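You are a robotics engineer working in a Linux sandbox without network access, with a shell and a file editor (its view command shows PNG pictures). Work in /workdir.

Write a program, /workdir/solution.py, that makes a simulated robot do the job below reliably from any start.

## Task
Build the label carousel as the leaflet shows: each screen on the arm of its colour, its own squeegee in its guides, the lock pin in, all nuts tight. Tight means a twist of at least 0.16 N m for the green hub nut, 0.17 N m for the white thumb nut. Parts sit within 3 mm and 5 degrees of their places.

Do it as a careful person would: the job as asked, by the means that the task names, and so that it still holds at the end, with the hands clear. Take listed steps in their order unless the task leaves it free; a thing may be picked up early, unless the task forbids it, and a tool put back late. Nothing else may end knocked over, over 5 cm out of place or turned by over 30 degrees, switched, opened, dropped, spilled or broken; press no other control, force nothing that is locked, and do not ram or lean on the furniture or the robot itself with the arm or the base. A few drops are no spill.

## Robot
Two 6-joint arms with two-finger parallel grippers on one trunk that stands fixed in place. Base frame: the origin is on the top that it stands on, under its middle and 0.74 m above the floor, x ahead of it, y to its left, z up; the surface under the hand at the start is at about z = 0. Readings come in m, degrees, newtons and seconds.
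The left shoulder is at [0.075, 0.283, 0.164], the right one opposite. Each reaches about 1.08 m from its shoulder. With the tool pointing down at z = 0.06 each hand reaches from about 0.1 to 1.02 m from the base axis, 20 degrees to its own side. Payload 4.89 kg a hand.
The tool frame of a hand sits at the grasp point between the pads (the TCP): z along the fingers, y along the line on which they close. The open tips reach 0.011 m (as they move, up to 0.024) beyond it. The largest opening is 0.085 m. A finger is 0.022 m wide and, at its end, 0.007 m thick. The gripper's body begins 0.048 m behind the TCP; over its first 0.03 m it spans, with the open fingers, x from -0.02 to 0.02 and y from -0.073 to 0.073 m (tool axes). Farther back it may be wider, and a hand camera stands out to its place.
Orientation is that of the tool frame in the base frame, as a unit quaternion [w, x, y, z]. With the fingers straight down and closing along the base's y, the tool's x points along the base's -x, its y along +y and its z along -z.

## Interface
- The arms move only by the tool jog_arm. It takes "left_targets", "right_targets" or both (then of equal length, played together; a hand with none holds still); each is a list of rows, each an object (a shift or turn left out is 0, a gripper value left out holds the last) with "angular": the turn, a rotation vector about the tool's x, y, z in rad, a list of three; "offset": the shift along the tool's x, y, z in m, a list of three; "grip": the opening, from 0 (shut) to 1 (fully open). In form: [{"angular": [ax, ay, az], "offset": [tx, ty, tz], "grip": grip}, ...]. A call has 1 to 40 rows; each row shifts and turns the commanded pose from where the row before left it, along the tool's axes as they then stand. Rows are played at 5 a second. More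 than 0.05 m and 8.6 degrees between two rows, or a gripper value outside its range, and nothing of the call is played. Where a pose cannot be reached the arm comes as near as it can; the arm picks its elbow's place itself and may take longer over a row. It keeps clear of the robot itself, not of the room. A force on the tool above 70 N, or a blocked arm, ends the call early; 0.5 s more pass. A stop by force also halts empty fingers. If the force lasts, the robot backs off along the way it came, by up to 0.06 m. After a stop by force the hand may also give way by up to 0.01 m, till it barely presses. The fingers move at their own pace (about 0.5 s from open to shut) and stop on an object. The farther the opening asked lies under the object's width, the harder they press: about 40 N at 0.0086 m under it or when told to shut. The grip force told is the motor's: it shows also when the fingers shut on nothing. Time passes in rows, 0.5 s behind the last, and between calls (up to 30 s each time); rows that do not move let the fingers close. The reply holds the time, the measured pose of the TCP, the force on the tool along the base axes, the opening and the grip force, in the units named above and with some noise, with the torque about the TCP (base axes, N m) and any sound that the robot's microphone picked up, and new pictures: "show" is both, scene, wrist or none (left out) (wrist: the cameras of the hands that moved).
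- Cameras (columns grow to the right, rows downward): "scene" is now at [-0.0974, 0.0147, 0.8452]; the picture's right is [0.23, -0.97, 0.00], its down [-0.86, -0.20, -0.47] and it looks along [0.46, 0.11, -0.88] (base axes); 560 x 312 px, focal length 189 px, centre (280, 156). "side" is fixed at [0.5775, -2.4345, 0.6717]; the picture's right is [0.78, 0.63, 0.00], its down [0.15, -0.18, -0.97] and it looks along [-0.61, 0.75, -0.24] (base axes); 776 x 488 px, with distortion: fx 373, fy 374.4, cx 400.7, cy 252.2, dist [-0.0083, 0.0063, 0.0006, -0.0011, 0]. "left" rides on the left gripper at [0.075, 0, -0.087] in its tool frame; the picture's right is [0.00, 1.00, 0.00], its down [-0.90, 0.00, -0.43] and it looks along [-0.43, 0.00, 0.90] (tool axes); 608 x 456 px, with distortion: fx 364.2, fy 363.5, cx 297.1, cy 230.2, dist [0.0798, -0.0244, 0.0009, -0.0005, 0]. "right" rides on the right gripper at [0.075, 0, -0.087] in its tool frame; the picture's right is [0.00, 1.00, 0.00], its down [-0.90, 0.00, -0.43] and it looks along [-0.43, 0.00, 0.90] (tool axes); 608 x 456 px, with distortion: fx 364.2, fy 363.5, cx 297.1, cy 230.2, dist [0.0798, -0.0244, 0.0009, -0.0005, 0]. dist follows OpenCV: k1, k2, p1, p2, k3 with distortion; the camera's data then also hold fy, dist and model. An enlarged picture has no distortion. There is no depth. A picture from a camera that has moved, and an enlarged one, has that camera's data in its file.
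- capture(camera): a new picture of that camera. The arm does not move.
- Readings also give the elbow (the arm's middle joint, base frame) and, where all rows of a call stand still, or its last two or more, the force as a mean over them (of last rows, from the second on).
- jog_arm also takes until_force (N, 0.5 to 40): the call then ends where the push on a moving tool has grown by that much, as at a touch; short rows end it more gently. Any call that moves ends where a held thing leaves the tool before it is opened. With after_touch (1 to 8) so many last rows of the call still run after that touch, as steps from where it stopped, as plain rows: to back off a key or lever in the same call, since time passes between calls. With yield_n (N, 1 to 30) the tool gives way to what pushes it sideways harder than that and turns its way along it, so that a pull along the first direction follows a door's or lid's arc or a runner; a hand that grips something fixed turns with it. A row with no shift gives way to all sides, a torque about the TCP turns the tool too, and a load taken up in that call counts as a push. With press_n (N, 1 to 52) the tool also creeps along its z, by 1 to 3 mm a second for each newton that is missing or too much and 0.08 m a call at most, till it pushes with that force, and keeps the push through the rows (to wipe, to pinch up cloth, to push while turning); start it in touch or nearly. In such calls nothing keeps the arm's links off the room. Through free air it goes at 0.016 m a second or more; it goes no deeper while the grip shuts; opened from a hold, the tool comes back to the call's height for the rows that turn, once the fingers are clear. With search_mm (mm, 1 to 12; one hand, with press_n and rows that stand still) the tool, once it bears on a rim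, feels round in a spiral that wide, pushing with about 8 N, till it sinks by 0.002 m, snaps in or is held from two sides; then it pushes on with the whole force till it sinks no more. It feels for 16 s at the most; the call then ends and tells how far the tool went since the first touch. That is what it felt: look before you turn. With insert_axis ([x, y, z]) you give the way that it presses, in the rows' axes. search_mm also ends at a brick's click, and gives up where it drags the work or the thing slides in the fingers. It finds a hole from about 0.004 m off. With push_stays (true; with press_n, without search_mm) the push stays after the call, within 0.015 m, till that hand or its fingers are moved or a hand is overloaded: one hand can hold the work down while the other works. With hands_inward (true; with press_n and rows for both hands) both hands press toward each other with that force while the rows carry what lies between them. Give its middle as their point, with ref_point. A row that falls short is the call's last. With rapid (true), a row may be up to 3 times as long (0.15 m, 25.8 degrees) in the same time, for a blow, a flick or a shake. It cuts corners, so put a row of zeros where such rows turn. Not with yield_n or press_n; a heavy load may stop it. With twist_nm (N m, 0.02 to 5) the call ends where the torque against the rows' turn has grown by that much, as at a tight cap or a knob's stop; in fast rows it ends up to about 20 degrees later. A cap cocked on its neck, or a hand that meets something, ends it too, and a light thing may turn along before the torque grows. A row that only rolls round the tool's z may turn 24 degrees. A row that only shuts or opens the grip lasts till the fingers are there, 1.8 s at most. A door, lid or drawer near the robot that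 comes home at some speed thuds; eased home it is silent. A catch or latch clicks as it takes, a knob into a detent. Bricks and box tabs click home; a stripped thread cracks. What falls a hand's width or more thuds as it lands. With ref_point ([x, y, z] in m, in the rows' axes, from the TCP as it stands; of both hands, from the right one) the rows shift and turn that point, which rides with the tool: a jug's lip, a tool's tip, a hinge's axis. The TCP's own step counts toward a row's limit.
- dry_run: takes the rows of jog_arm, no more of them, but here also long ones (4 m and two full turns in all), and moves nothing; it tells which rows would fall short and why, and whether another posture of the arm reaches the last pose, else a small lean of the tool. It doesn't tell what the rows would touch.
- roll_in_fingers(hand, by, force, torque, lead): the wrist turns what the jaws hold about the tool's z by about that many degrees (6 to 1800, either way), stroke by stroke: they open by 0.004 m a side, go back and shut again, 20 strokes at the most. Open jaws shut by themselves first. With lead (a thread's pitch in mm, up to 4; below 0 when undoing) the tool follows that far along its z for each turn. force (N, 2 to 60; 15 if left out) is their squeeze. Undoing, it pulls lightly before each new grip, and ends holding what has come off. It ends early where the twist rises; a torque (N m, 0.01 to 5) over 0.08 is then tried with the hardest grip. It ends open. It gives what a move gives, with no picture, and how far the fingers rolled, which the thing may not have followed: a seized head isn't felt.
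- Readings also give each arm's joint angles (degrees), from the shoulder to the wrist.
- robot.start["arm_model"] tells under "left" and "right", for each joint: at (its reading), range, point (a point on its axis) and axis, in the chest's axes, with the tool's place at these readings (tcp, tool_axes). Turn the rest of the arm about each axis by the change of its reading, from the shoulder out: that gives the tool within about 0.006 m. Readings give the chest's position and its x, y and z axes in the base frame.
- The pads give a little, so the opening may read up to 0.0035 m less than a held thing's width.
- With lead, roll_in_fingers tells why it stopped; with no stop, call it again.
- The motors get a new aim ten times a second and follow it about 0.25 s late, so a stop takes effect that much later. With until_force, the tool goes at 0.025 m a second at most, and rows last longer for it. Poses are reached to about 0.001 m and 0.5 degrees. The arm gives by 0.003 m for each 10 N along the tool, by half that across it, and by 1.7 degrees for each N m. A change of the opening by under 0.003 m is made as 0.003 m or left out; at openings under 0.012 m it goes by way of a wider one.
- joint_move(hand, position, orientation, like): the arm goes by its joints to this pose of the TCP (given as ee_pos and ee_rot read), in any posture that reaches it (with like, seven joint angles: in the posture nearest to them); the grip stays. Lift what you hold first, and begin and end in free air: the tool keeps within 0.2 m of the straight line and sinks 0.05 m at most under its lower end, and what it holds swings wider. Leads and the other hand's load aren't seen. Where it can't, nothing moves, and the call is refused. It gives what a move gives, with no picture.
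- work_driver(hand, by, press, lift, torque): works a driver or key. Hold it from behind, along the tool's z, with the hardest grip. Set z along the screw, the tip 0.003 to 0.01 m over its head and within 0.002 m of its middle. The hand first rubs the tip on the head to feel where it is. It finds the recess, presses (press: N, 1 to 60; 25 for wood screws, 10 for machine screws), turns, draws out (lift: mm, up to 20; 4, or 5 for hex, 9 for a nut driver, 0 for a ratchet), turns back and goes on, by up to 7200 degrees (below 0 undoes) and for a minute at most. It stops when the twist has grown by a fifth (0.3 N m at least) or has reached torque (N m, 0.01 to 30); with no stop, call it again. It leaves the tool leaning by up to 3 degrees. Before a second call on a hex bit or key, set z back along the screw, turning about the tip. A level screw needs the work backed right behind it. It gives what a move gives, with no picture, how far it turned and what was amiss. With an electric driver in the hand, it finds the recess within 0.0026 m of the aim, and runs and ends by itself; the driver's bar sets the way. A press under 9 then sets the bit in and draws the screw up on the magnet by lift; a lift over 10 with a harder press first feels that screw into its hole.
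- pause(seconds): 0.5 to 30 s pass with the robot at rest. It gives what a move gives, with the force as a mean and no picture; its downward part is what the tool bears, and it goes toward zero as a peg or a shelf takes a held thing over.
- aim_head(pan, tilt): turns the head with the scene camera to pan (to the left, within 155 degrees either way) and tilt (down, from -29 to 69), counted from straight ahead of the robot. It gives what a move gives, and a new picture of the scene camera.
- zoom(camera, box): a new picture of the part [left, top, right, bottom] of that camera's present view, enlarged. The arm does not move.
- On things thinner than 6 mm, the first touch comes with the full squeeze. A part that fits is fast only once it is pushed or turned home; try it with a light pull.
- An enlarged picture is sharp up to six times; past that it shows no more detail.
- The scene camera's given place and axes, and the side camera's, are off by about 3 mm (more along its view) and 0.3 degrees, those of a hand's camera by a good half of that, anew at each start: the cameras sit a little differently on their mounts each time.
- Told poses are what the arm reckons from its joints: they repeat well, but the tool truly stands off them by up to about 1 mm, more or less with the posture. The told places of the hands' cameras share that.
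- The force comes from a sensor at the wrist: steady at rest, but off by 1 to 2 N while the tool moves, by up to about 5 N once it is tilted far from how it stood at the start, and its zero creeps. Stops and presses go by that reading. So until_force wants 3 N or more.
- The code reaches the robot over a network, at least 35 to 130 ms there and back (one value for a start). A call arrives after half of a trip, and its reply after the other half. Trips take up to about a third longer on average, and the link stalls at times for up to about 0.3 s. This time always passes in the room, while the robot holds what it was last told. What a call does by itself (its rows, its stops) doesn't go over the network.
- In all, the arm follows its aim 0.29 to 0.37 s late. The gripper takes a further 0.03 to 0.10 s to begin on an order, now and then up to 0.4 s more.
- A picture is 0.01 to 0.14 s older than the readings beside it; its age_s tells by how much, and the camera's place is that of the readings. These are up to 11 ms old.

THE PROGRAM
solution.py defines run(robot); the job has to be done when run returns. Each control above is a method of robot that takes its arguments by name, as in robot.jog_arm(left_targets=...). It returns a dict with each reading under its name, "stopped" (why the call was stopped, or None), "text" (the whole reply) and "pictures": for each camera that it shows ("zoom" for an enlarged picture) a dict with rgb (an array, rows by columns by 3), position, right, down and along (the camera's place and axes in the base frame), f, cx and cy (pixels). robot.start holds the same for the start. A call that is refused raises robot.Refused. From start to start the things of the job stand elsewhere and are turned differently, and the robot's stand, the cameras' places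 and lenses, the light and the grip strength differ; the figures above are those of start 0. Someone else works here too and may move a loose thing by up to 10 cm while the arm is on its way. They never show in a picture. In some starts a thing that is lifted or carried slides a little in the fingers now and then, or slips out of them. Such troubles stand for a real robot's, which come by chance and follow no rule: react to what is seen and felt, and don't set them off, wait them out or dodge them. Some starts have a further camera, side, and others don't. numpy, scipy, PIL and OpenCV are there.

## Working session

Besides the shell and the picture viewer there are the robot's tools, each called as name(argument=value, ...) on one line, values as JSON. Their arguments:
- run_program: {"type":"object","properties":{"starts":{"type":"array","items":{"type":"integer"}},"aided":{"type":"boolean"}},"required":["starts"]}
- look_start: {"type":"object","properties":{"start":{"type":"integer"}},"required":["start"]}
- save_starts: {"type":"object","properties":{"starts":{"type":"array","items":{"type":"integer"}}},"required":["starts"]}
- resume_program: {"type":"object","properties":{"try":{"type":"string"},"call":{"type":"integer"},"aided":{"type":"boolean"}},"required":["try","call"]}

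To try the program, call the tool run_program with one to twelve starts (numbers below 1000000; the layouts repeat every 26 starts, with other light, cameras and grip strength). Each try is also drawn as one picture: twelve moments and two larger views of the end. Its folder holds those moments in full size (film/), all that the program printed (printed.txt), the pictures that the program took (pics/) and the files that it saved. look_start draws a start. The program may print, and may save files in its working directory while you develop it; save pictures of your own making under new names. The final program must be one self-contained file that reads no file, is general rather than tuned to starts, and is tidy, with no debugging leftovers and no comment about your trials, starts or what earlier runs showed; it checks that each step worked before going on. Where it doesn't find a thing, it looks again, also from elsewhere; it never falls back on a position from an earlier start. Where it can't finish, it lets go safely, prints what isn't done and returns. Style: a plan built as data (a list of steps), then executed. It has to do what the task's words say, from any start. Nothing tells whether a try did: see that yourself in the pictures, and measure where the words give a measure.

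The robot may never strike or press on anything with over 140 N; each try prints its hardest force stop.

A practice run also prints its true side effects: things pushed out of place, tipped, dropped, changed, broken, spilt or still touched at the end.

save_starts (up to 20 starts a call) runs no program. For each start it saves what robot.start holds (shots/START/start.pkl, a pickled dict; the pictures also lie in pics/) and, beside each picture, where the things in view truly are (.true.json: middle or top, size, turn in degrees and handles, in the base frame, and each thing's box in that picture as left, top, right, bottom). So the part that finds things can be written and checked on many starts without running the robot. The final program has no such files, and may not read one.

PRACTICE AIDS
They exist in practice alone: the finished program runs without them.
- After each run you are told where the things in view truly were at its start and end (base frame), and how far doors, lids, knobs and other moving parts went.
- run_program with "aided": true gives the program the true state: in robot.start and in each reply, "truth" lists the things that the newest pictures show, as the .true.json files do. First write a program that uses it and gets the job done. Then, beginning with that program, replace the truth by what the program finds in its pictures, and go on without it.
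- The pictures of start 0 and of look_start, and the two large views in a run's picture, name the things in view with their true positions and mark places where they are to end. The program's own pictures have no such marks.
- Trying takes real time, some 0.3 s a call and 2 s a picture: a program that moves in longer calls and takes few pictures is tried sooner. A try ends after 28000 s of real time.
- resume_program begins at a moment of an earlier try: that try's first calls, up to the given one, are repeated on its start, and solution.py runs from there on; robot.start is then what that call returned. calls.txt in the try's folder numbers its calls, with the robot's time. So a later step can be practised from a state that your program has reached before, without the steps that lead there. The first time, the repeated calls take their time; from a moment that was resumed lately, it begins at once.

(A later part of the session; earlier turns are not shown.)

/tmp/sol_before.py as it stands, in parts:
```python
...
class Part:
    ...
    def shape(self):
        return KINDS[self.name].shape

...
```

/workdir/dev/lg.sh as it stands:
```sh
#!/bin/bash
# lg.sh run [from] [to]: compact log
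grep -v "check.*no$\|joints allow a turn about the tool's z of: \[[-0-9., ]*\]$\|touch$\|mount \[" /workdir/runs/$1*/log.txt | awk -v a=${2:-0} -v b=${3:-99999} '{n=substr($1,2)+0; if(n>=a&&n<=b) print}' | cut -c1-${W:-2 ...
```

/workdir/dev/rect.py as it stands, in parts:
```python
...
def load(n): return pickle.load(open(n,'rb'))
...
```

```bash
cd /workdir && bash dev/lg.sh 051_start201 375 470 | grep -v "every row is in reach" | cut -c1-220 | head -80
```

```text
[375 t646 c72]   held score 0.96 n 160 change in tool [-0.75  0.07  0.67 -0.04  2.58  0.27] opening 24.0
[375 t646 c72]   host rotor score 0.89 n 391 (410.3 574.5 54.5 yaw 171.7 lean 1.3) change [ 0.5  -0.03  0.82 -0.42 -0.51  0.61] 2 views
[378 t652 c72]   lower off [ 0.55  0.46 -0.18] F [-1.  -0.4  2.7] M [ 0.06 -0.07  0.01] open 24.0
[381 t654 c73]   placed blue screen score 0.92 n 301 (410.0 574.9 66.2 yaw -8.3 lean 3.5) target (410.3 574.4 62.0 yaw -8.3 lean 0.0)
[381 t654 c73] STATE 12
[381 t654 c74] WAY black screen left cost 1.92 pick (300.1 342.2 31.2 yaw -170.9 lean 30.1) place (184.7 725.8 31.5 yaw -150.0 lean 30.0)
[385 t662 c75]   check black screen (402.5 397.2 -0.2 yaw -170.7 lean 0.1) score 0.91 n 431 col 0.21 OK
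[394 t674 c75]      > jog_arm {} stopped in row 7 (left hand): the held thing left the tool; the commanded pose is now the measured one
[394 t674 c75] PRINT slide on black screen (rotor): the left arm did not get where it was sent (stopped in row 7 (left hand): the held thing left the tool; the commanded pose is now the measured one)
[394 t674 c75] PRINT slide on black screen (rotor): the black screen is not in the fingers
[408 t823 c291]   check black screen (609.6 627.4 251.4 yaw -49.4 lean 88.7) score 0.81 n 383 col 1.19 OK
[408 t823 c333] WAY black screen left cost 3.61 pick (580.8 627.8 207.4 yaw 179.3 lean 56.3) place (109.4 760.9 29.8 yaw -0.0 lean 35.0)
[412 t877 c340] PRINT slide on black screen (rotor): the black screen is not where it was
[426 t1030 c523]   check black screen (454.6 111.5 179.2 yaw -130.9 lean 89.2) score 0.84 n 295 col 1.11 OK
[426 t1030 c523]   check black screen (434.1 111.3 178.1 yaw -91.2 lean 89.3) score 0.86 n 354 col 1.14 OK
[426 t1030 c534] WAY black screen left cost 3.62 pick (434.1 138.5 136.7 yaw -90.1 lean 43.7) place (234.0 760.9 27.7 yaw -0.0 lean 47.0)
[430 t1060 c542] PRINT slide on black screen (rotor): the black screen is not where it was
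[440 t1198 c684]      > jog_arm {} the left upper arm leant on something, up to 188 N | hardest press of base, trunk or arm so far: 141 N | stops so far: 1 | stopped in row 15 (left hand): the arm was blocked (
[442 t1204 c684]      > jog_arm {} the left upper arm leant on something, up to 20 N | hardest press of base, trunk or arm so far: 141 N | stops so far: 1
[444 t1204 c714]   check black screen (476.3 153.7 188.5 yaw -164.8 lean 87.8) score 0.79 n 379 col 1.07 OK
[444 t1204 c724]   check black screen (482.0 194.6 206.5 yaw -171.2 lean 90.0) score 0.70 n 361 col 1.19 OK
[444 t1204 c734]   check black screen (478.4 154.7 211.7 yaw -78.6 lean 87.8) score 0.68 n 395 col 1.01 OK
[444 t1204 c755] WAY black screen left cost 3.83 pick (470.3 181.9 144.5 yaw -78.2 lean 57.6) place (223.5 730.3 29.8 yaw -30.0 lean 35.0)
[445 t1246 c755]      > jog_arm {} hardest press of base, trunk or arm so far: 141 N | stops so far: 1
[447 t1250 c755]      > jog_arm {} hardest press of base, trunk or arm so far: 141 N | stops so far: 1
[448 t1250 c762] PRINT slide on black screen (rotor): the black screen is not where it was
[450 t1264 c764]      > jog_arm {} hardest press of base, trunk or arm so far: 141 N | stops so far: 1
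[451 t1265 c764]      > jog_arm {} hardest press of base, trunk or arm so far: 141 N | stops so far: 1
[453 t1265 c776]   check black screen (381.5 181.7 205.1 yaw 66.5 lean 85.9) score 0.84 n 356 col 1.27 OK
[453 t1265 c777]   check black screen (385.7 121.6 212.9 yaw -96.4 lean 86.4) score 0.83 n 407 col 1.34 OK
[453 t1265 c777]   check black screen (359.3 121.6 213.0 yaw -71.7 lean 86.4) score 0.82 n 381 col 1.30 OK
[453 t1265 c786]   check black screen (396.4 138.0 179.9 yaw -90.4 lean 83.3) score 0.83 n 300 col 1.32 OK
[453 t1265 c791]   check black screen (383.5 140.7 201.8 yaw -113.2 lean 83.2) score 0.84 n 400 col 1.30 OK
[453 t1265 c802] WAY black screen left cost 3.76 pick (381.2 106.0 162.4 yaw -93.7 lean 48.2) place (109.4 760.9 29.8 yaw -0.0 lean 35.0)
[454 t1305 c802]      > jog_arm {} hardest press of base, trunk or arm so far: 141 N | stops so far: 1
[456 t1310 c802]      > jog_arm {} hardest press of base, trunk or arm so far: 141 N | stops so far: 1
[457 t1310 c808] PRINT slide on black screen (rotor): the black screen is not where it was
[459 t1322 c810]      > jog_arm {} hardest press of base, trunk or arm so far: 141 N | stops so far: 1
[460 t1323 c810]      > jog_arm {} hardest press of base, trunk or arm so far: 141 N | stops so far: 1
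[462 t1323 c822]   check black screen (402.5 110.8 178.1 yaw -91.3 lean 89.4) score 0.86 n 286 col 1.37 OK
[462 t1323 c832] WAY black screen left cost 3.77 pick (402.6 140.1 134.5 yaw 89.8 lean 55.6) place (143.5 751.6 29.8 yaw -150.0 lean 35.0)
[463 t1346 c832]      > jog_arm {} hardest press of base, trunk or arm so far: 141 N | stops so far: 1
[465 t1354 c832]      > jog_arm {} hardest press of base, trunk or arm so far: 141 N | stops so far: 1
[466 t1354 c839] PRINT slide on black screen (rotor): the black screen is not where it was
[468 t1370 c841]      > jog_arm {} hardest press of base, trunk or arm so far: 141 N | stops so far: 1
[469 t1371 c841]      > jog_arm {} hardest press of base, trunk or arm so far: 141 N | stops so far: 1
```

View /workdir/runs/051_start201/film.png

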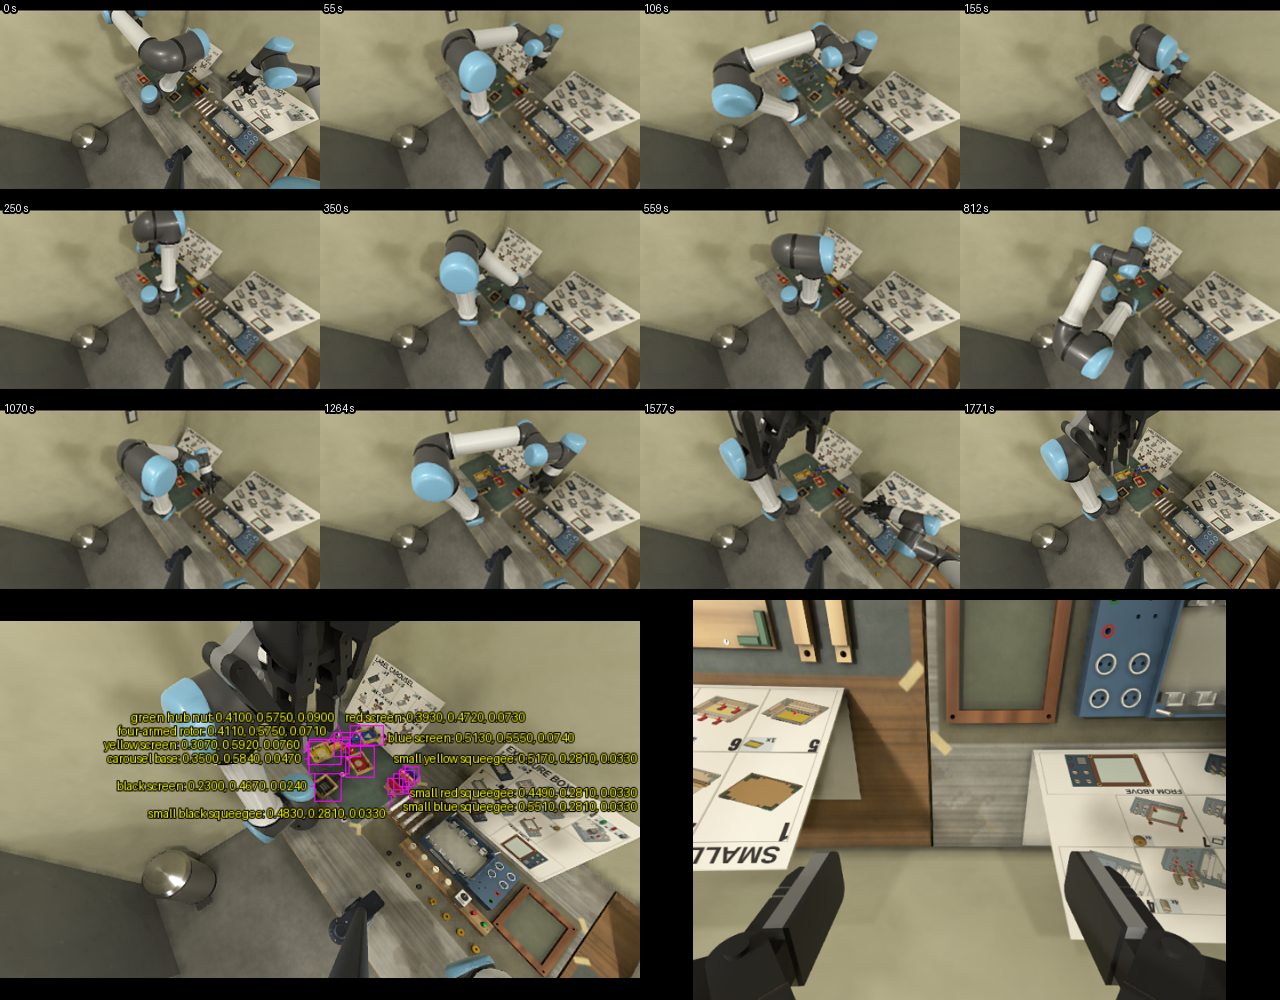

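```bash
cd /workdir && grep -l "leant on" runs/0[3-5]*/log.txt | while read f; do echo "$f: $(grep -c 'leant on' $f) $(grep 'leant on' $f | head -2 | cut -c1-170)"; done; echo; grep -n "^\[43[5-9] \|^\[44[0-3] " runs/051_start201/log.txt | grep -v "check" | cut -c1-600; sed -n 436,445p runs/051_start201/calls.txt | cut -c1-200; cat dev/log.py
```

```text
runs/033_start147/log.txt: 1 [361 t590 c55]      > jog_arm {} the left upper arm leant on something, up to 5 N
runs/035_start134/log.txt: 6 [259 t435 c60]      > jog_arm {'press_n': 8, 'yield_n': 2} the right forearm leant on something, up to 10 N
[261 t436 c60]      > jog_arm {'until_force': 5} the right forearm leant on something, up to 54 N | hardest press of base, trunk or arm so far: 39 N | stops so far: 1 | s
runs/051_start201/log.txt: 2 [440 t1198 c684]      > jog_arm {} the left upper arm leant on something, up to 188 N | hardest press of base, trunk or arm so far: 141 N | stops so far: 1 | stopped in r
[442 t1204 c684]      > jog_arm {} the left upper arm leant on something, up to 20 N | hardest press of base, trunk or arm so far: 141 N | stops so far: 1

271:[439 t1075 c684]      > dry_run {} every row is in reach
272:[440 t1198 c684]      > jog_arm {} the left upper arm leant on something, up to 188 N | hardest press of base, trunk or arm so far: 141 N | stops so far: 1 | stopped in row 15 (left hand): the arm was blocked (upper arm on something outside); the commanded pose is now the measured one
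273:[441 t1198 c684]      > dry_run {} every row is in reach
274:[442 t1204 c684]      > jog_arm {} the left upper arm leant on something, up to 20 N | hardest press of base, trunk or arm so far: 141 N | stops so far: 1
436 1106.5 s zoom
437 1136.5 s zoom
438 1164.2 s zoom
439 1194.3 s dry_run
440 1197.8 s jog_arm
441 1197.9 s dry_run
442 1203.6 s jog_arm
443 1203.7 s zoom
444 1215.1 s zoom
445 1246.4 s jog_arm
import pickle,time,traceback,builtins
np.set_printoptions(precision=2,suppress=True,linewidth=220)
def P(p): return '(%.1f %.1f %.1f yaw %.1f lean %.1f)'%(*(p[:3,3]*1000),yaw_of(p)/DEG,min(lean_of(p),np.pi-lean_of(p))/DEG)
def six(p): return untwist(p)*[1e3,1e3,1e3,57.3,57.3,57.3]
class Spy:
    """counts calls, keeps truth"""
    def __init__(s,robot): s._r=robot; s.start=robot.start; s.n=0; s.truth={}; s.Refused=robot.Refused; s.last=None; s.t=0; s.cap=(1500,3400)
    def __getattr__(s,name):
        f=getattr(s._r,name)
        def g(**k):
            if s.n>s.cap[0] or s.t>s.cap[1]: raise SystemExit('dev cap')
            r=f(**k); s.n+=1; s.last=r; s.t=r.get('t',s.t)
            for t in r.get('truth',[]) or []:
                if 'centre' in t: s.truth[t['name']]=t
            if name!='zoom':
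                x=' | '.join(l for l in r['text'].splitlines() if not l.startswith(('left_','right_','chest','t:','head','Played','played','left joints allow','right joints allow')))
                if r.get('stopped') and 'as much as was asked' in r['stopped']: x='touch'
                if x: log('     >',name,{a:b for a,b in k.items() if 'targets' not in a and 'axis' not in a},x[:400])
            return r
        return g
SPY=[None]; LOOKS=[0]
def log(*a):
    with open('log.txt','a') as f: builtins.print('[%d t%.0f c%.0f]'%(SPY[0].n,SPY[0].t,time.process_time()),*a,file=f)
def print(*a): builtins.print('[%d]'%SPY[0].n,*a); log('PRINT',*a)
_look=Arm.look
def look(self,points=None):
    v=_look(self,points); v.n=SPY[0].n
    p=dict(SPY[0].last['pictures']['zoom']); p['rgb']=cv2.imencode('.jpg',p['rgb'][...,::-1],[1,97,cv2.IMWRITE_JPEG_SAMPLING_FACTOR,cv2.IMWRITE_JPEG_SAMPLING_FACTOR_444])[1]
    pickle.dump(dict(p=p,mount=self.mount,tool=self.pose,opening=self.opening,side=self.side,truth=SPY[0].last.get('truth'),load=self.load and (self.load.name,self.load_pose)),open('v%03d.pkl'%v.n,'wb'))
    return v
Arm.look=look
def overlay(name,view,shape,pose,others=()):
    im=np.ascontiguousarray(view.rgb[...,::-1]); m=match_edges(view,shape,pose,MM,others)
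    if m:
        for Q,w in zip(view.project(m.points)[0],inliers(m,max(0.8*MM,2*m.pixel))):
            cv2.circle(im,tuple(int(round(c*16)) for c in Q),16,(0,255,0) if w>0.4 else (0,0,255),-1,cv2.LINE_AA,4)
    cv2.imwrite('o%03d_%s.jpg'%(view.n,name.replace(' ','_')),im)
def note(self,what,*a):
    if what=='way':
        w=a[0]; log('WAY',w.part.name,w.arm.side,'cost %.2f'%w.cost,'pick',P(w.start@w.grasp.tool),'place',P(w.goal@w.grasp.tool))
    elif what=='held':
        f,arm,v=a; c=arm.pose@shift(z=0.015); log('  held score %.2f n %.0f'%(f.score,f.count),'change in tool',six(inverse(c)@f.pose@inverse(arm.pose@arm.load_pose)@c),'opening %.1f'%(arm.opening*1e3)); overlay('held',v,arm.load.shape,f.pose)
    elif what=='host':
        f,host,vs=a; log('  host',host.name,'score %.2f n %.0f'%(f.score,f.count),P(f.pose),'change',six(inverse(host.pose)@f.pose),len(vs),'views')
        for v in vs: overlay('host',v,host.shape,f.pose,self.things(host))
    elif what=='lower':
        arm,home=a; log('  lower off',(arm.pose[:3,3]-home[:3,3])*1e3,'F',arm.force,'M',arm.moment,'open %.1f'%(arm.opening*1e3))
    elif what=='placed':
        f,part,v,tg=a; log('  placed',part.name,'score %.2f n %.0f'%(f.score,f.count),P(f.pose),'target',P(tg)); overlay('placed',v,part.shape,f.pose,self.things(part))
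    elif what=='round':
        f,part,vs=a; log('  round',part.name,'score %.2f share %.2f'%(f.score,f.share),part.middle*1e3,part.pose[2,:3],'borne',self.borne(part,self.things()),[v.n for v in vs])
    elif what=='home': pickle.dump((a[0],[(x.load and self.parts.index(x.load),x.load_pose,x.grasp) for x in self.arms]),open('home.pkl','wb')); save_state(self,'home')
    else: log(what,*a)
Job.note=note
_conv=convincing
def convincing(view,shape,found,others=(),expected=False):
    ok=_conv(view,shape,found,others,expected); name=[k for k in KINDS if KINDS[k].shape is shape][0]
    log('  check',name,P(found.pose),'score %.2f n %.0f col %.2f'%(found.score,found.count,colour_error(view,shape,found.pose,others)),'OK' if ok else 'no')
    overlay(name,view,shape,found.pose,others); return ok
_skew=Job.skew
def skew(self,s):
    a=_skew(self,s); log('SKEW',s.name,'%.2f'%(a/DEG)); return a
Job.skew=skew
_cal=calibrate
def calibrate(views,shape,pose):
    m,f=_cal(views,shape,pose); log('mount',six(m),'rack',P(f.pose),'score %.2f'%f.score,len(views)); return m,f
def save_state(job,tag):
    pickle.dump(dict(v=2,room=job.room,parts=[(p.name,p.pose,None,p.step and [s is p.step for s in PLAN].index(True)) for p in job.parts],mounts=[a.mount for a in job.arms],leaflets=job.leaflets),open('state_%s.pkl'%tag,'wb')); log('STATE',tag)
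def load_state(job,f):
    s=pickle.load(open(f,'rb')); job.room=s['room']; job.leaflets=s.get('leaflets',[LEAFLET_STAND])
    old='v' not in s; job.parts=[Part(n,p,None if k is None else next(s for s in PLAN[k+(old and k>=8):] if s.part==n)) for n,p,r,k in s['parts']]
    for a,m in zip(job.arms,s['mounts']): a.mount=m
def resumed(robot,start,state=None,call=0):
    """job from a resumed moment"""
    s0=pickle.load(open('/workdir/shots/%d/start.pkl'%(start%26),'rb')); s=dict(robot.start)
    s['arm_model']=s0['arm_model']; s['pictures']=s0['pictures']; s.setdefault('chest position',s0['chest position'])
    robot=SPY[0]=Spy(robot); robot.start=s; robot.n=call
    if 'left_ee_pos' not in s: s.update({k:v for k,v in robot.pause(seconds=0.5).items() if k!='pictures'})
    job=Job(robot,PLAN)
    if state: load_state(job,'/workdir/runs/'+state)
    return robot,job
def show(arm,what=''): log(what,P(arm.pose),'open %.1f'%(arm.opening*1e3),'F',arm.force,'M',np.round(arm.moment,3).tolist(),'q6 %.0f'%(arm.joints[5]/DEG))
def steps(job,first,last=99):
    try:
        for i,step in enumerate(PLAN):
            if first<=i<=last:
                save_state(job,i)
                if not job.attempt(step): print('FAILED',i,step.part); break
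        save_state(job,'end')
    except Exception: print(traceback.format_exc())
def holding(job,run):
    home,loads=pickle.load(open('/workdir/runs/%s/home.pkl'%run,'rb'))
    for a,(k,p,w) in zip(job.arms,loads):
        if k is not None: a.load,a.load_pose,a.grasp=job.parts[k],p,w; return a,home
```

```bash
cd /workdir && cat src/20_arm.py
```

```text
# ---------------------------------------------------------------- the arms' geometry

UPPER_ARM, FOREARM, SHOULDER_SIDE, WRIST_SIDE, WRIST_OUT, TOOL = 0.425, 0.392, 0.138, 0.134, 0.1, 0.242
FULL_OPENING = 0.085
# An arm is a row of capsules: three for the shoulder and upper arm, two for the elbow, three for the forearm and
# three for the wrist.  Each has a radius, and is covered by so many balls.  The hand comes after them.
LINK_RADII = np.array([72, 83, 50, 91, 65, 65, 42, 64, 42, 42, 42]) * MM
LINK_BALLS = [(link, t) for link, count in enumerate((4, 3, 12, 2, 3, 3, 11, 3, 6, 6, 7))
              for t in np.linspace(0, 1, count)]
ELBOW, FOREARMS, WRIST, HAND = 3, 5, 8, 11
FEET, FOOT_RADIUS = np.array([[0.06, -0.42], [0.06, 0.42]]), 0.103
ROBOT_FRAME = [
    *(Shape([disc(x, y, 76, 0, 246), disc(x, y, 95, 23, 87), disc(x, y, FOOT_RADIUS / MM, 33, 74)])
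      for x, y in FEET / MM),
    Shape([disc(0, 0, 52, 0, 90), box(-120, 76, -29, 29, 78, 108)]),  # the trunk
    Shape([disc(-13 * k, 0, 28, 108 + 55 * k, 165 + 55 * k) for k in range(12)]  # the slanting mast with the head
          + [box(-190, -50, -70, 70, 770, 920)])]
PARKING = {"left": np.array([80, -3, 24, 21, 90, 0]) * DEG, "right": np.array([-20, -5, 80, 75, 90, -20]) * DEG}
POINTING_DOWN = turn("y", np.pi)
CAMERA = shift(0.075, 0, -0.087) @ turn("y", -25.5 * DEG) @ turn("z", np.pi / 2)  # in the tool's frame


def tip_reach(opening):
    """How far the finger tips reach beyond the TCP; they swing forward as they shut."""
    return np.sqrt(0.0575 ** 2 - (opening / 2 - 0.0055) ** 2) - 0.0333


def finger_shape(opening):
    """The fingers as they block the hand camera's view, in the tool's frame."""
    w, tip = opening / 2 / MM, tip_reach(opening) / MM
    return Shape([box(-x, x, side * (w + y0), side * (w + y1), tip - z0, tip - z1) for side in (-1, 1)
                  for x, y0, y1, z0, z1 in ((12.2, -1.2, 8.5, 39, -1.2), (9, 7, 15, 45, 5), (16, -1, 35, 60, 38))])


def hand_balls(opening):
    """Rows of centre, radius and wanted clearance that cover the hand, in the tool's frame."""
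    opening = min(opening, FULL_OPENING)
    w, tip = opening / 2 / MM, tip_reach(opening) / MM
    half = [(x, w + 3.5, tip - z, 3.7, 0.6) for x in (-7.5, -2.5, 2.5, 7.5) for z in (4, 9, 15, 21, 27, 33)]
    half += [(x, w + y, tip, 0, 0.6) for x in (-11, 0, 11) for y in (0, 7)]
    half += [(x, w + 10, tip - z, 3.8, 1) for x in (-4, 4) for z in range(10, 41, 6)]
    half += [(x, w + y, tip - 49, 9, 3) for x in (-6, 6) for y in (7, 16, 25)]
    half += [(x, w + 25 + t * (36 - w), tip - 49 - t * (tip + 30), 13, 4) for x in (-7, 7) for t in (0.3, 0.65, 1)]
    half += [(0, 20, -68, 22, 4), (0, 30, -88, 22, 4), (-43, 8, -91, 17, 4), (-43, 8, -110, 17, 4)]
    rows = half + [(x, -y, z, r, c) for x, y, z, r, c in half]
    rows += [(0, 0, -118, 42, 4), (0, 0, -145, 40, 4), (52, 0, -115, 10, 4), (82, 0, -99, 24, 4)]
    return np.array(rows) * MM


def load_balls(shape, pose):
    """The same for a thing that is held at the given pose in the tool's frame."""
    points = apply(pose, shape.skin(np.clip(shape.radius / 4, 6 * MM, 16 * MM)))
    return np.c_[points, np.tile([0, -0.5 * MM], (len(points), 1))]


def segment_distances(points, ends):
    """Distances (poses, segments, points) from points (poses, points, 3) to segments (poses, segments, 2, 3)."""
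    start, way = ends[:, :, 0], ends[:, :, 1] - ends[:, :, 0]
    columns, length = points.transpose(0, 2, 1), norm(way)[..., None]
    along = (way @ columns - (way * start).sum(-1)[..., None]) / length
    squared = norm(points)[:, None] ** 2 - 2 * start @ columns + norm(start)[..., None] ** 2
    return np.sqrt(np.abs(squared - along ** 2 + (along - np.clip(along, 0, length)) ** 2))


class Chain:
    """Kinematics of one arm, elbow up and wrist outward.  The right arm mirrors the left."""

    def __init__(self, model, chest):
        foot = np.add(model["point"][0], chest)
        self.mirror = np.array([1.0, np.sign(foot[1]), 1.0])
        self.foot = foot * self.mirror
        self.low, self.high = np.delete(model["range"], 2, axis=0).T * DEG + [[4 * DEG], [-4 * DEG]]
        self.low[[2, 4]] = 14 * DEG, 20 * DEG  # keep away from the stretched elbow and wrist
        self.high[4] = 160 * DEG
        self.refused = []  # postures that the robot has said it cannot take

    @staticmethod
    def _plane(heading):
        c, s, zero = np.cos(heading), np.sin(heading), np.zeros_like(heading)
        return np.stack([c, s, zero], -1), np.stack([-s, c, zero], -1)

    def forward(self, joints):
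        """The capsules' end points (n, 11, 2, 3) and the tool's poses (n, 4, 4)."""
        q = np.atleast_2d(joints).T[..., None]
        out, side = self._plane(-q[0, :, 0])
        upper, fore, pitch = (np.sin(a) * out + np.cos(a) * UP for a in (q[1], q[1] + q[2], q[1] + q[2] - q[3]))
        ahead = np.cross(side, pitch)
        shoulder = self.foot - SHOULDER_SIDE * side
        elbow = shoulder + UPPER_ARM * upper
        bend = elbow + 0.131 * side
        wrist = bend + FOREARM * fore
        knuckle = wrist - 0.127 * side
        centre = knuckle + WRIST_OUT * ahead
        z = -np.sin(q[4]) * pitch - np.cos(q[4]) * side
        x = -np.cos(q[5]) * ahead + np.sin(q[5]) * np.cross(z, ahead)
        links = np.stack([self.foot - 0.04 * side, shoulder, shoulder - 0.005 * upper, shoulder + 0.045 * upper,
                          shoulder + 0.08 * upper, elbow - 0.08 * upper,
                          elbow - 0.034 * upper - 0.012 * side, elbow - 0.032 * upper - 0.012 * side,
                          elbow, bend - 0.008 * side, bend - 0.008 * side, bend - 0.008 * side + 0.065 * fore,
                          bend + 0.08 * fore, wrist - 0.08 * fore, wrist - 0.065 * fore, wrist, wrist, knuckle,
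                          knuckle - 0.02 * ahead, centre, centre - 0.02 * z, centre + 0.09 * z], 1)
        tools = np.tile(np.eye(4), (len(z), 1, 1))
        x, z = x * self.mirror, z * self.mirror
        tools[:, :3] = np.stack([x, np.cross(z, x), z, centre * self.mirror + TOOL * z], -1)
        return (links * self.mirror).reshape(len(z), -1, 2, 3), tools

    def solve(self, tools):
        """Joint angles (n, 6) for tool poses; not a number where there are none."""
        tools = np.reshape(tools, (-1, 4, 4))
        x, z = tools[:, :3, 0] * self.mirror, tools[:, :3, 2] * self.mirror
        centre = tools[:, :3, 3] * self.mirror - TOOL * z - self.foot
        with np.errstate(invalid="ignore"):
            heading = np.arctan2(centre[:, 1], centre[:, 0]) + np.arcsin(WRIST_SIDE / norm(centre[:, :2]))
            out, side = self._plane(heading)
            pitch = np.arctan2(-(z * out).sum(1), -z[:, 2])
            ahead = np.cos(pitch)[:, None] * out - np.sin(pitch)[:, None] * UP
            wrist = centre - WRIST_OUT * ahead
            r, h = (wrist * out).sum(1), wrist[:, 2]
            elbow = np.arccos((r * r + h * h - UPPER_ARM ** 2 - FOREARM ** 2) / (2 * UPPER_ARM * FOREARM))
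            lift = np.arctan2(r, h) - np.arctan2(FOREARM * np.sin(elbow), UPPER_ARM + FOREARM * np.cos(elbow))
            swing = np.arccos(-(z * side).sum(1))
        roll = np.arctan2((np.cross(ahead, x) * z).sum(1), -(ahead * x).sum(1))
        return np.c_[-wrap(heading), lift, elbow, lift + elbow - pitch, swing, roll]

    def margin(self, joints):
        """By what angle postures lie within the joints' ranges, with the wrist well ahead of the foot."""
        q = np.atleast_2d(joints)
        ahead = (UPPER_ARM * np.sin(q[:, 1]) + FOREARM * np.sin(q[:, 1] + q[:, 2])
                 + WRIST_OUT * np.cos(q[:, 1] + q[:, 2] - q[:, 3]))
        refused = [np.abs((q - posture) * [1, 1, 1, 0.6, 0.6, 0.2]).max(1) - 5 * DEG for posture in self.refused]
        return np.column_stack([q - self.low, self.high - q, (ahead - 0.06) / UPPER_ARM, *refused]).min(1)


# ---------------------------------------------------------------- clearance and paths

PLENTY = 0.04  # clearance beyond which nothing is measured
LINK_CLEARANCE = 8 * MM


class Space:
    """Where one arm can go, with a given hand, among (shape, pose) obstacles and the other arm."""

    def __init__(self, chain, hand, obstacles, other_arm):
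        self.chain, self.hand, self.other_arm = chain, hand, other_arm
        self.obstacles = [(shape, inverse(pose), apply(pose, shape.corners)) for shape, pose in obstacles]
        self.link, self.along = (np.array(column) for column in zip(*LINK_BALLS))
        self.radii = np.r_[LINK_RADII[self.link] + LINK_CLEARANCE, hand[:, 3] + hand[:, 4]]
        # The shoulder swings low over the bench, and cannot get past a tall thing there.
        self.swings = np.linspace(PARKING["left"][0], -np.pi, 66)
        shoulders = chain.forward(np.c_[self.swings, np.zeros((66, 5))])[0][:, 1, 0]
        gaps = [shape.distance(apply(back, shoulders)) for shape, back, corners in self.obstacles
                if 0.065 < corners[:, 2].max() < 0.15 and shape not in (*ROBOT_FRAME, CLUTTER)]
        gaps = np.min([*gaps, np.ones(66)], axis=0) - LINK_RADII[1] - LINK_CLEARANCE / 2
        self.passage = np.minimum.accumulate(gaps)

    def clearance(self, joints, berth=0.0):
        """Clearance to spare in each posture; the hand keeps a further berth from everything."""
        joints = np.atleast_2d(joints)
        passage = np.interp(-joints[:, 0], -self.swings, self.passage)
        spare = np.nan_to_num(np.minimum(self.chain.margin(joints) * UPPER_ARM, passage), nan=-1.0)
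        allowed = np.flatnonzero(spare > -PLENTY)
        for first in range(0, len(allowed), 100):
            batch = allowed[first:first + 100]
            spare[batch] = np.minimum(spare[batch], self._clearance(joints[batch], berth))
        return spare

    def _clearance(self, joints, berth):
        links, tools = self.chain.forward(joints)
        t = self.along[:, None]
        points = np.concatenate([links[:, self.link, 0] * (1 - t) + links[:, self.link, 1] * t,
                                 self.hand[:, :3] @ tools[:, :3, :3].transpose(0, 2, 1) + tools[:, None, :3, 3]], 1)
        link = np.r_[self.link, np.full(len(self.hand), HAND)]
        radii = self.radii + berth * (link == HAND)
        spare = np.full(points.shape[:2], PLENTY)
        centres = np.ascontiguousarray(np.moveaxis(points, 2, 0))
        low, high = centres - radii - PLENTY, centres + radii + PLENTY
        for shape, back, corners in self.obstacles:
            near = (link >= ELBOW) | (shape not in (*ROBOT_FRAME, CLUTTER))
            for axis in range(3):
                near = near & (low[axis] < corners[:, axis].max()) & (high[axis] > corners[:, axis].min())
            if near.any():
                gaps = shape.distance(apply(back, points[near])) - np.broadcast_to(radii, near.shape)[near]
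                spare[near] = np.minimum(spare[near], gaps)
        ends, thickness = self.other_arm
        for first, others, sizes in ((0, ends[None], thickness + 15 * MM),
                                     (WRIST + 1, links[:, :FOREARMS], LINK_RADII[:FOREARMS]),
                                     (HAND, links[:, FOREARMS:WRIST], LINK_RADII[FOREARMS:WRIST] - 4 * MM)):
            chosen = link >= first
            gaps = (segment_distances(points[:, chosen], others) - sizes[:, None]).min(1) - self.radii[chosen]
            spare[:, chosen] = np.minimum(spare[:, chosen], gaps - 6 * MM * (link[chosen] == HAND))
        return spare.min(1)

    def clear_lines(self, starts, ends, count, least=0.0):
        """Which straight moves of the tool keep more than the least clearance at so many points."""
        starts, ends = np.broadcast_arrays(np.reshape(starts, (-1, 4, 4)), np.reshape(ends, (-1, 4, 4)))
        first = self.chain.solve(starts)
        clear = self.clearance(first) > least
        for t in np.linspace(1, 0, count, endpoint=False):
            if clear.any():
                joints = self.chain.solve(starts[clear] * (1 - t) + ends[clear] * t)
                clear[clear] = (np.abs(joints - first[clear]).max(1) < 70 * DEG) & (self.clearance(joints) > least)
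        return clear


class Roadmap:
    """Ways through a space on which the hand keeps a berth, and the clearance stays over the least."""

    def __init__(self, space, berth, least=0.0):
        self.space, self.berth, self.least = space, berth, least

    def passable(self, a, b):
        """Whether the joints can go straight from a to b."""
        count = int(np.abs((b - a) * [1, 1, 1, 0.6, 0.6, 0.3]).max() / (0.35 * DEG + 2 * self.berth)) + 2
        between = np.linspace(a, b, count)
        return all((self.space.clearance(part, self.berth) > self.least).all() for part in (between[2::5], between))

    def path(self, start, goal):
        """Postures that lead from start to goal by straight moves of the joints, or None."""
        if self.passable(start, goal):
            return [start, goal]
        random = np.random.default_rng(0)
        trees = [[(start, None)], [(goal, None)]]
        low = np.maximum(np.minimum(start, goal) - 50 * DEG, self.space.chain.low)
        high = np.minimum(np.maximum(start, goal) + 50 * DEG, self.space.chain.high)
        for attempt in range(400):
            here, there = trees[attempt % 2], trees[1 - attempt % 2]
            aim = random.uniform(low, high)
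            if not self._grow(here, aim, 1):
                continue
            if self._grow(there, here[-1][0], 20) and np.allclose(there[-1][0], here[-1][0]):
                return self._shorten(self._branch(trees[0])[::-1] + self._branch(trees[1])[1:])
        return None

    def _grow(self, tree, aim, strides):
        """Extend a search tree from its nearest node toward aim; tell whether it grew."""
        node, size = int(np.argmin([norm(q - aim) for q, _ in tree])), len(tree)
        for _ in range(strides):
            q = tree[node][0]
            further = q + (aim - q) * min(1.0, 30 * DEG / max(norm(aim - q), 1e-9))
            if not self.passable(q, further):
                break
            tree.append((further, node))
            node = len(tree) - 1
            if np.allclose(further, aim):
                break
        return len(tree) > size

    @staticmethod
    def _branch(tree):
        postures, node = [], len(tree) - 1
        while node is not None:
            posture, node = tree[node]
            postures.append(posture)
        return postures

    def _shorten(self, postures):
        kept, i = [postures[0]], 0
        while i < len(postures) - 1:
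            i = next(j for j in range(len(postures) - 1, i, -1)
                     if j == i + 1 or self.passable(postures[i], postures[j]))
            kept.append(postures[i])
        return kept
```

```bash
cd /workdir && sed -n 384,446p runs/051_start201/calls.txt | tr '\n' ';'; ls runs/051_start201/pics | sed -n '/^39[0-9]\|^4[0-5][0-9]/p' | tr '\n' ' '; cat dev/o.py; cat dev/mont.py
```

```text
384 662.0 s jog_arm;385 662.0 s zoom;386 663.8 s jog_arm;387 663.9 s dry_run;388 666.4 s jog_arm;389 667.7 s jog_arm;390 669.1 s jog_arm;391 670.2 s jog_arm;392 672.3 s jog_arm;393 672.5 s dry_run;394 674.5 s jog_arm;395 675.9 s dry_run;396 682.0 s jog_arm;397 683.6 s jog_arm;398 683.7 s zoom;399 696.5 s zoom;400 726.6 s zoom;401 756.7 s zoom;402 765.7 s zoom;403 782.0 s zoom;404 812.1 s dry_run;405 820.8 s jog_arm;406 823.3 s jog_arm;407 823.4 s zoom;408 838.3 s zoom;409 869.6 s jog_arm;410 869.8 s dry_run;411 876.9 s jog_arm;412 877.0 s zoom;413 885.3 s dry_run;414 891.2 s jog_arm;415 892.9 s jog_arm;416 893.0 s zoom;417 906.5 s zoom;418 936.5 s zoom;419 946.3 s zoom;420 974.5 s zoom;421 981.2 s zoom;422 1011.3 s zoom;423 1022.4 s dry_run;424 1030.5 s jog_arm;425 1030.6 s zoom;426 1042.4 s zoom;427 1056.9 s jog_arm;428 1057.2 s dry_run;429 1060.3 s jog_arm;430 1060.4 s zoom;431 1070.5 s dry_run;432 1073.8 s jog_arm;433 1075.1 s jog_arm;434 1075.2 s zoom;435 1087.1 s zoom;436 1106.5 s zoom;437 1136.5 s zoom;438 1164.2 s zoom;439 1194.3 s dry_run;440 1197.8 s jog_arm;441 1197.9 s dry_run;442 1203.6 s jog_arm;443 1203.7 s zoom;444 1215.1 s zoom;445 1246.4 s jog_arm;446 1246.6 s dry_run;393_zoom.json 393_zoom.png 395_zoom.json 395_zoom.png 403_zoom.json 403_zoom.png 407_zoom.json 407_zoom.png 417_zoom.json 417_zoom.png 419_zoom.json 419_zoom.png 426_zoom.json 426_zoom.png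 430_zoom.json 430_zoom.png 443_zoom.json 443_zoom.png 444_zoom.json 444_zoom.png 446_zoom.json 446_zoom.png 447_zoom.json 447_zoom.png 449_zoom.json 449_zoom.png 450_zoom.json 450_zoom.png 455_zoom.json 455_zoom.png 456_zoom.json 456_zoom.png # offline helpers
exec(open('/workdir/dev/t6.py').read().rsplit("\nif __name__",1)[0])
def getjob(f):
    n=int(f.split('start')[1].split('/')[0]); job=Job(Fake(n%26),PLAN); load_state(job,'/workdir/runs/'+f); job.part('base').step=PLAN[1]; return job
import sys,cv2,numpy as np
# mont.py out cols width files...
out,cols,w=sys.argv[1],int(sys.argv[2]),int(sys.argv[3]); ims=[]
for f in sys.argv[4:]:
    i=cv2.imread(f); i=cv2.resize(i,(w,w*3//4),interpolation=cv2.INTER_AREA if i.shape[1]>w else cv2.INTER_CUBIC); cv2.putText(i,f.split('/')[-1][:-4],(3,14),0,0.45,(255,0,255),1); ims.append(i)
while len(ims)%cols: ims.append(ims[0]*0)
cv2.imwrite(out,np.vstack([np.hstack(ims[i:i+cols]) for i in range(0,len(ims),cols)]))
```

```bash
cd /workdir && cat dev/t6.py | head -80; cat > dev/vm.py <<'E'
import sys,pickle,cv2,numpy as np
# vm.py RUN out cols width n n n ... : montage of saved views
run,out,cols,w=sys.argv[1],sys.argv[2],int(sys.argv[3]),int(sys.argv[4]); ims=[]
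for n in sys.argv[5:]:
    d=pickle.load(open('/workdir/runs/%s/v%03d.pkl'%(run,int(n)),'rb')); i=cv2.imdecode(d['p']['rgb'],1)
    s=min(w/i.shape[1],w*0.75/i.shape[0]); i=cv2.resize(i,None,fx=s,fy=s,interpolation=cv2.INTER_AREA if s<1 else cv2.INTER_CUBIC)
    c=np.zeros((w*3//4,w,3),np.uint8); c[:i.shape[0],:i.shape[1]]=i[:w*3//4,:w]; cv2.putText(c,n,(3,14),0,0.5,(255,0,255),1); ims.append(c)
while len(ims)%cols: ims.append(ims[0]*0)
cv2.imwrite(out,np.vstack([np.hstack(ims[i:i+cols]) for i in range(0,len(ims),cols)]))
E
python dev/vm.py 051_start201 /tmp/m.png 4 400 385 398 399 400 401 402 403 407 416 434 443 452
```

```text
# offline dry planning over saved survey states (layout numbers): simulates the whole plan without a robot
exec(open('/workdir/dev/map.py').read().split("if __name__=='__main__':\n    ims")[0])
def short(n): return ''.join(x[:3] for x in n.split()).replace('thunut','tn').replace('squ','Q').replace('scr','S')
def dry(job,first=2):
    out=[]
    def fake_aside(part,goals,suits,ghosts):
        w=next(filter(None,(job.detour(part,r,goals,suits,ghosts) for r in (part.rest.then,part.rest) if r)),None)
        if w is None: raise Trouble(part.name+' cannot be reached')
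        out.append('<%s %s%.1f%s>'%(short(part.name),w.arm.side[0],w.cost,('/' if w.grasp.slant else '')+(' side%.0f'%(1e3*norm(sidestep(part)[:2,3])) if sidestep(part)[:2,3].any() else ''))); part.pose=w.goal
    job.set_aside=fake_aside; job.search=lambda s:None; job.check_seat=lambda s:None
    W=[]
    job.take=lambda w:W.append(w)
    def fake_seize(w): out.append('DRAG'+w.arm.side[0]+str(six(inverse(w.part.pose@shift(0.061))@w.goal@shift(0.061)).round()[[0,1,5]])); w.part.pose=w.goal; w.arm.load_pose=np.eye(4)
    job.seize=fake_seize; job.let_go=lambda a:None; job.remeasure=lambda a,p:0
    for a in job.arms: a.feel=lambda *a:None
    try: job.set_up(PLAN[1]); out.append('h%.2f l%.0f'%(job.hardship(job.part('base').pose),job.leeway(job.part('base').pose)*1e3))
    except Trouble as t: out.append('FAIL site %s'%t); return out
    for step in PLAN[first:]:
        if step.skill is Job.straighten:
            s=job.part(step.host); nut=next(p for p in job.mounted() if p.step.host==step.host)
            try: a,g,t=job.choose(s,wall_grasps(s),[raised(s.pose,2*MM)@shift(x) for x in (-0.01,0,0.012)]); b=job.choose(nut,list(filter(upright_grasp,grasps(nut.shape,nut.rest))),alike(level(nut.pose),nut.rest))[0]; out.append('s'+a.side[0]+b.side[0])
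            except Trouble as t: out.append('NOSTRAIGHT %s'%t)
        if not any(p.name==step.part for p in job.loose()): continue
        try: job.fetch(step); w=W[-1]
        except Trouble as t: out.append('FAIL %s: %s'%(step.part,t)); break
        if sidestep(w.part)[:2,3].any(): out.append('side%.0f'%(1e3*norm(sidestep(w.part)[:2,3])))
        if w.cost>1.2 or ('squee' in step.part and w.grasp.width<0.02): out.append('%s:%s%.1f'%(short(step.part),w.arm.side[0],w.cost))
        w.part.pose=job.target(step); w.part.step=step
        for a in job.arms: a.joints=PARKING[a.side]+(0.3 if a is w.arm else 0)
    else:
        base=job.part('base').pose
        ab=[level(base)@turn("z",h*DEG)@aimed([0.23*d,0,0.08],d,0,20*DEG) for d in (0.45,0.35) for h in (45,-45,135,-135,0,90,-90,180)]
        out.append('v'+'/'.join(str(int((job.space(a,job.things()+[job.clutter],0.07).clearance(a.chain.solve(ab),BERTH)>0).sum())) for a in job.arms))
    return out
def culprit(job,arm,tool,opening,obst):
    q=arm.chain.solve(tool)
    if not np.isfinite(q).all(): return 'noIK'
    if arm.chain.margin(q)[0]<0: return 'range'
    out=[]
    for sh,po in job.surroundings()+obst+[(TABLE,np.eye(4))]:
        sp=job.space(arm,[],opening); sp.obstacles=Space(arm.chain,sp.hand,[(sh,po)],sp.other_arm).obstacles; sp.other_arm=(sp.other_arm[0]+5,sp.other_arm[1])
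        c=sp._clearance(q,0)[0]; sp.obstacles=[]
        if c<=0 and c<sp._clearance(q,0)[0]: out.append('%s%.0f'%(([short(k) for k in KINDS if KINDS[k].shape is sh]+[k[:4] for k in ('WALLS','LEAFLET','TABLE') if globals()[k] is sh]+['ROBO']*(sh in ROBOT_FRAME)+['fix'])[0],c*1e3))
    sp=job.space(arm,[],opening); sp.obstacles=[]; c=sp._clearance(q,0)[0]
    if c<=0: out.append('arms%.0f'%(c*1e3))
    return '+'.join(out) or 'ok'
def why(job,part,poses=None):
    for arm in job.arms:
        r=Counter(culprit(job,arm,p@g.tool,g.width+2*GAP,job.things(part))+'/'+culprit(job,arm,raised(p@g.tool,ABOVE),g.width+2*GAP,job.things(part)) for g in grasps(part.shape,part.rest) for p in (poses or alike(part.pose,part.rest))[::3 if not part.rest.symmetry else 1])
        print('  ',arm.side,dict(sorted(r.items(),key=lambda kv:len(kv[0]))[:24]))
if __name__=='__main__':
  for n in map(int,sys.argv[1:]):
    job=layout(n); t=time.time()
    print(n,' '.join(dry(job)),'%.0fs'%(time.time()-t),flush=True)
```

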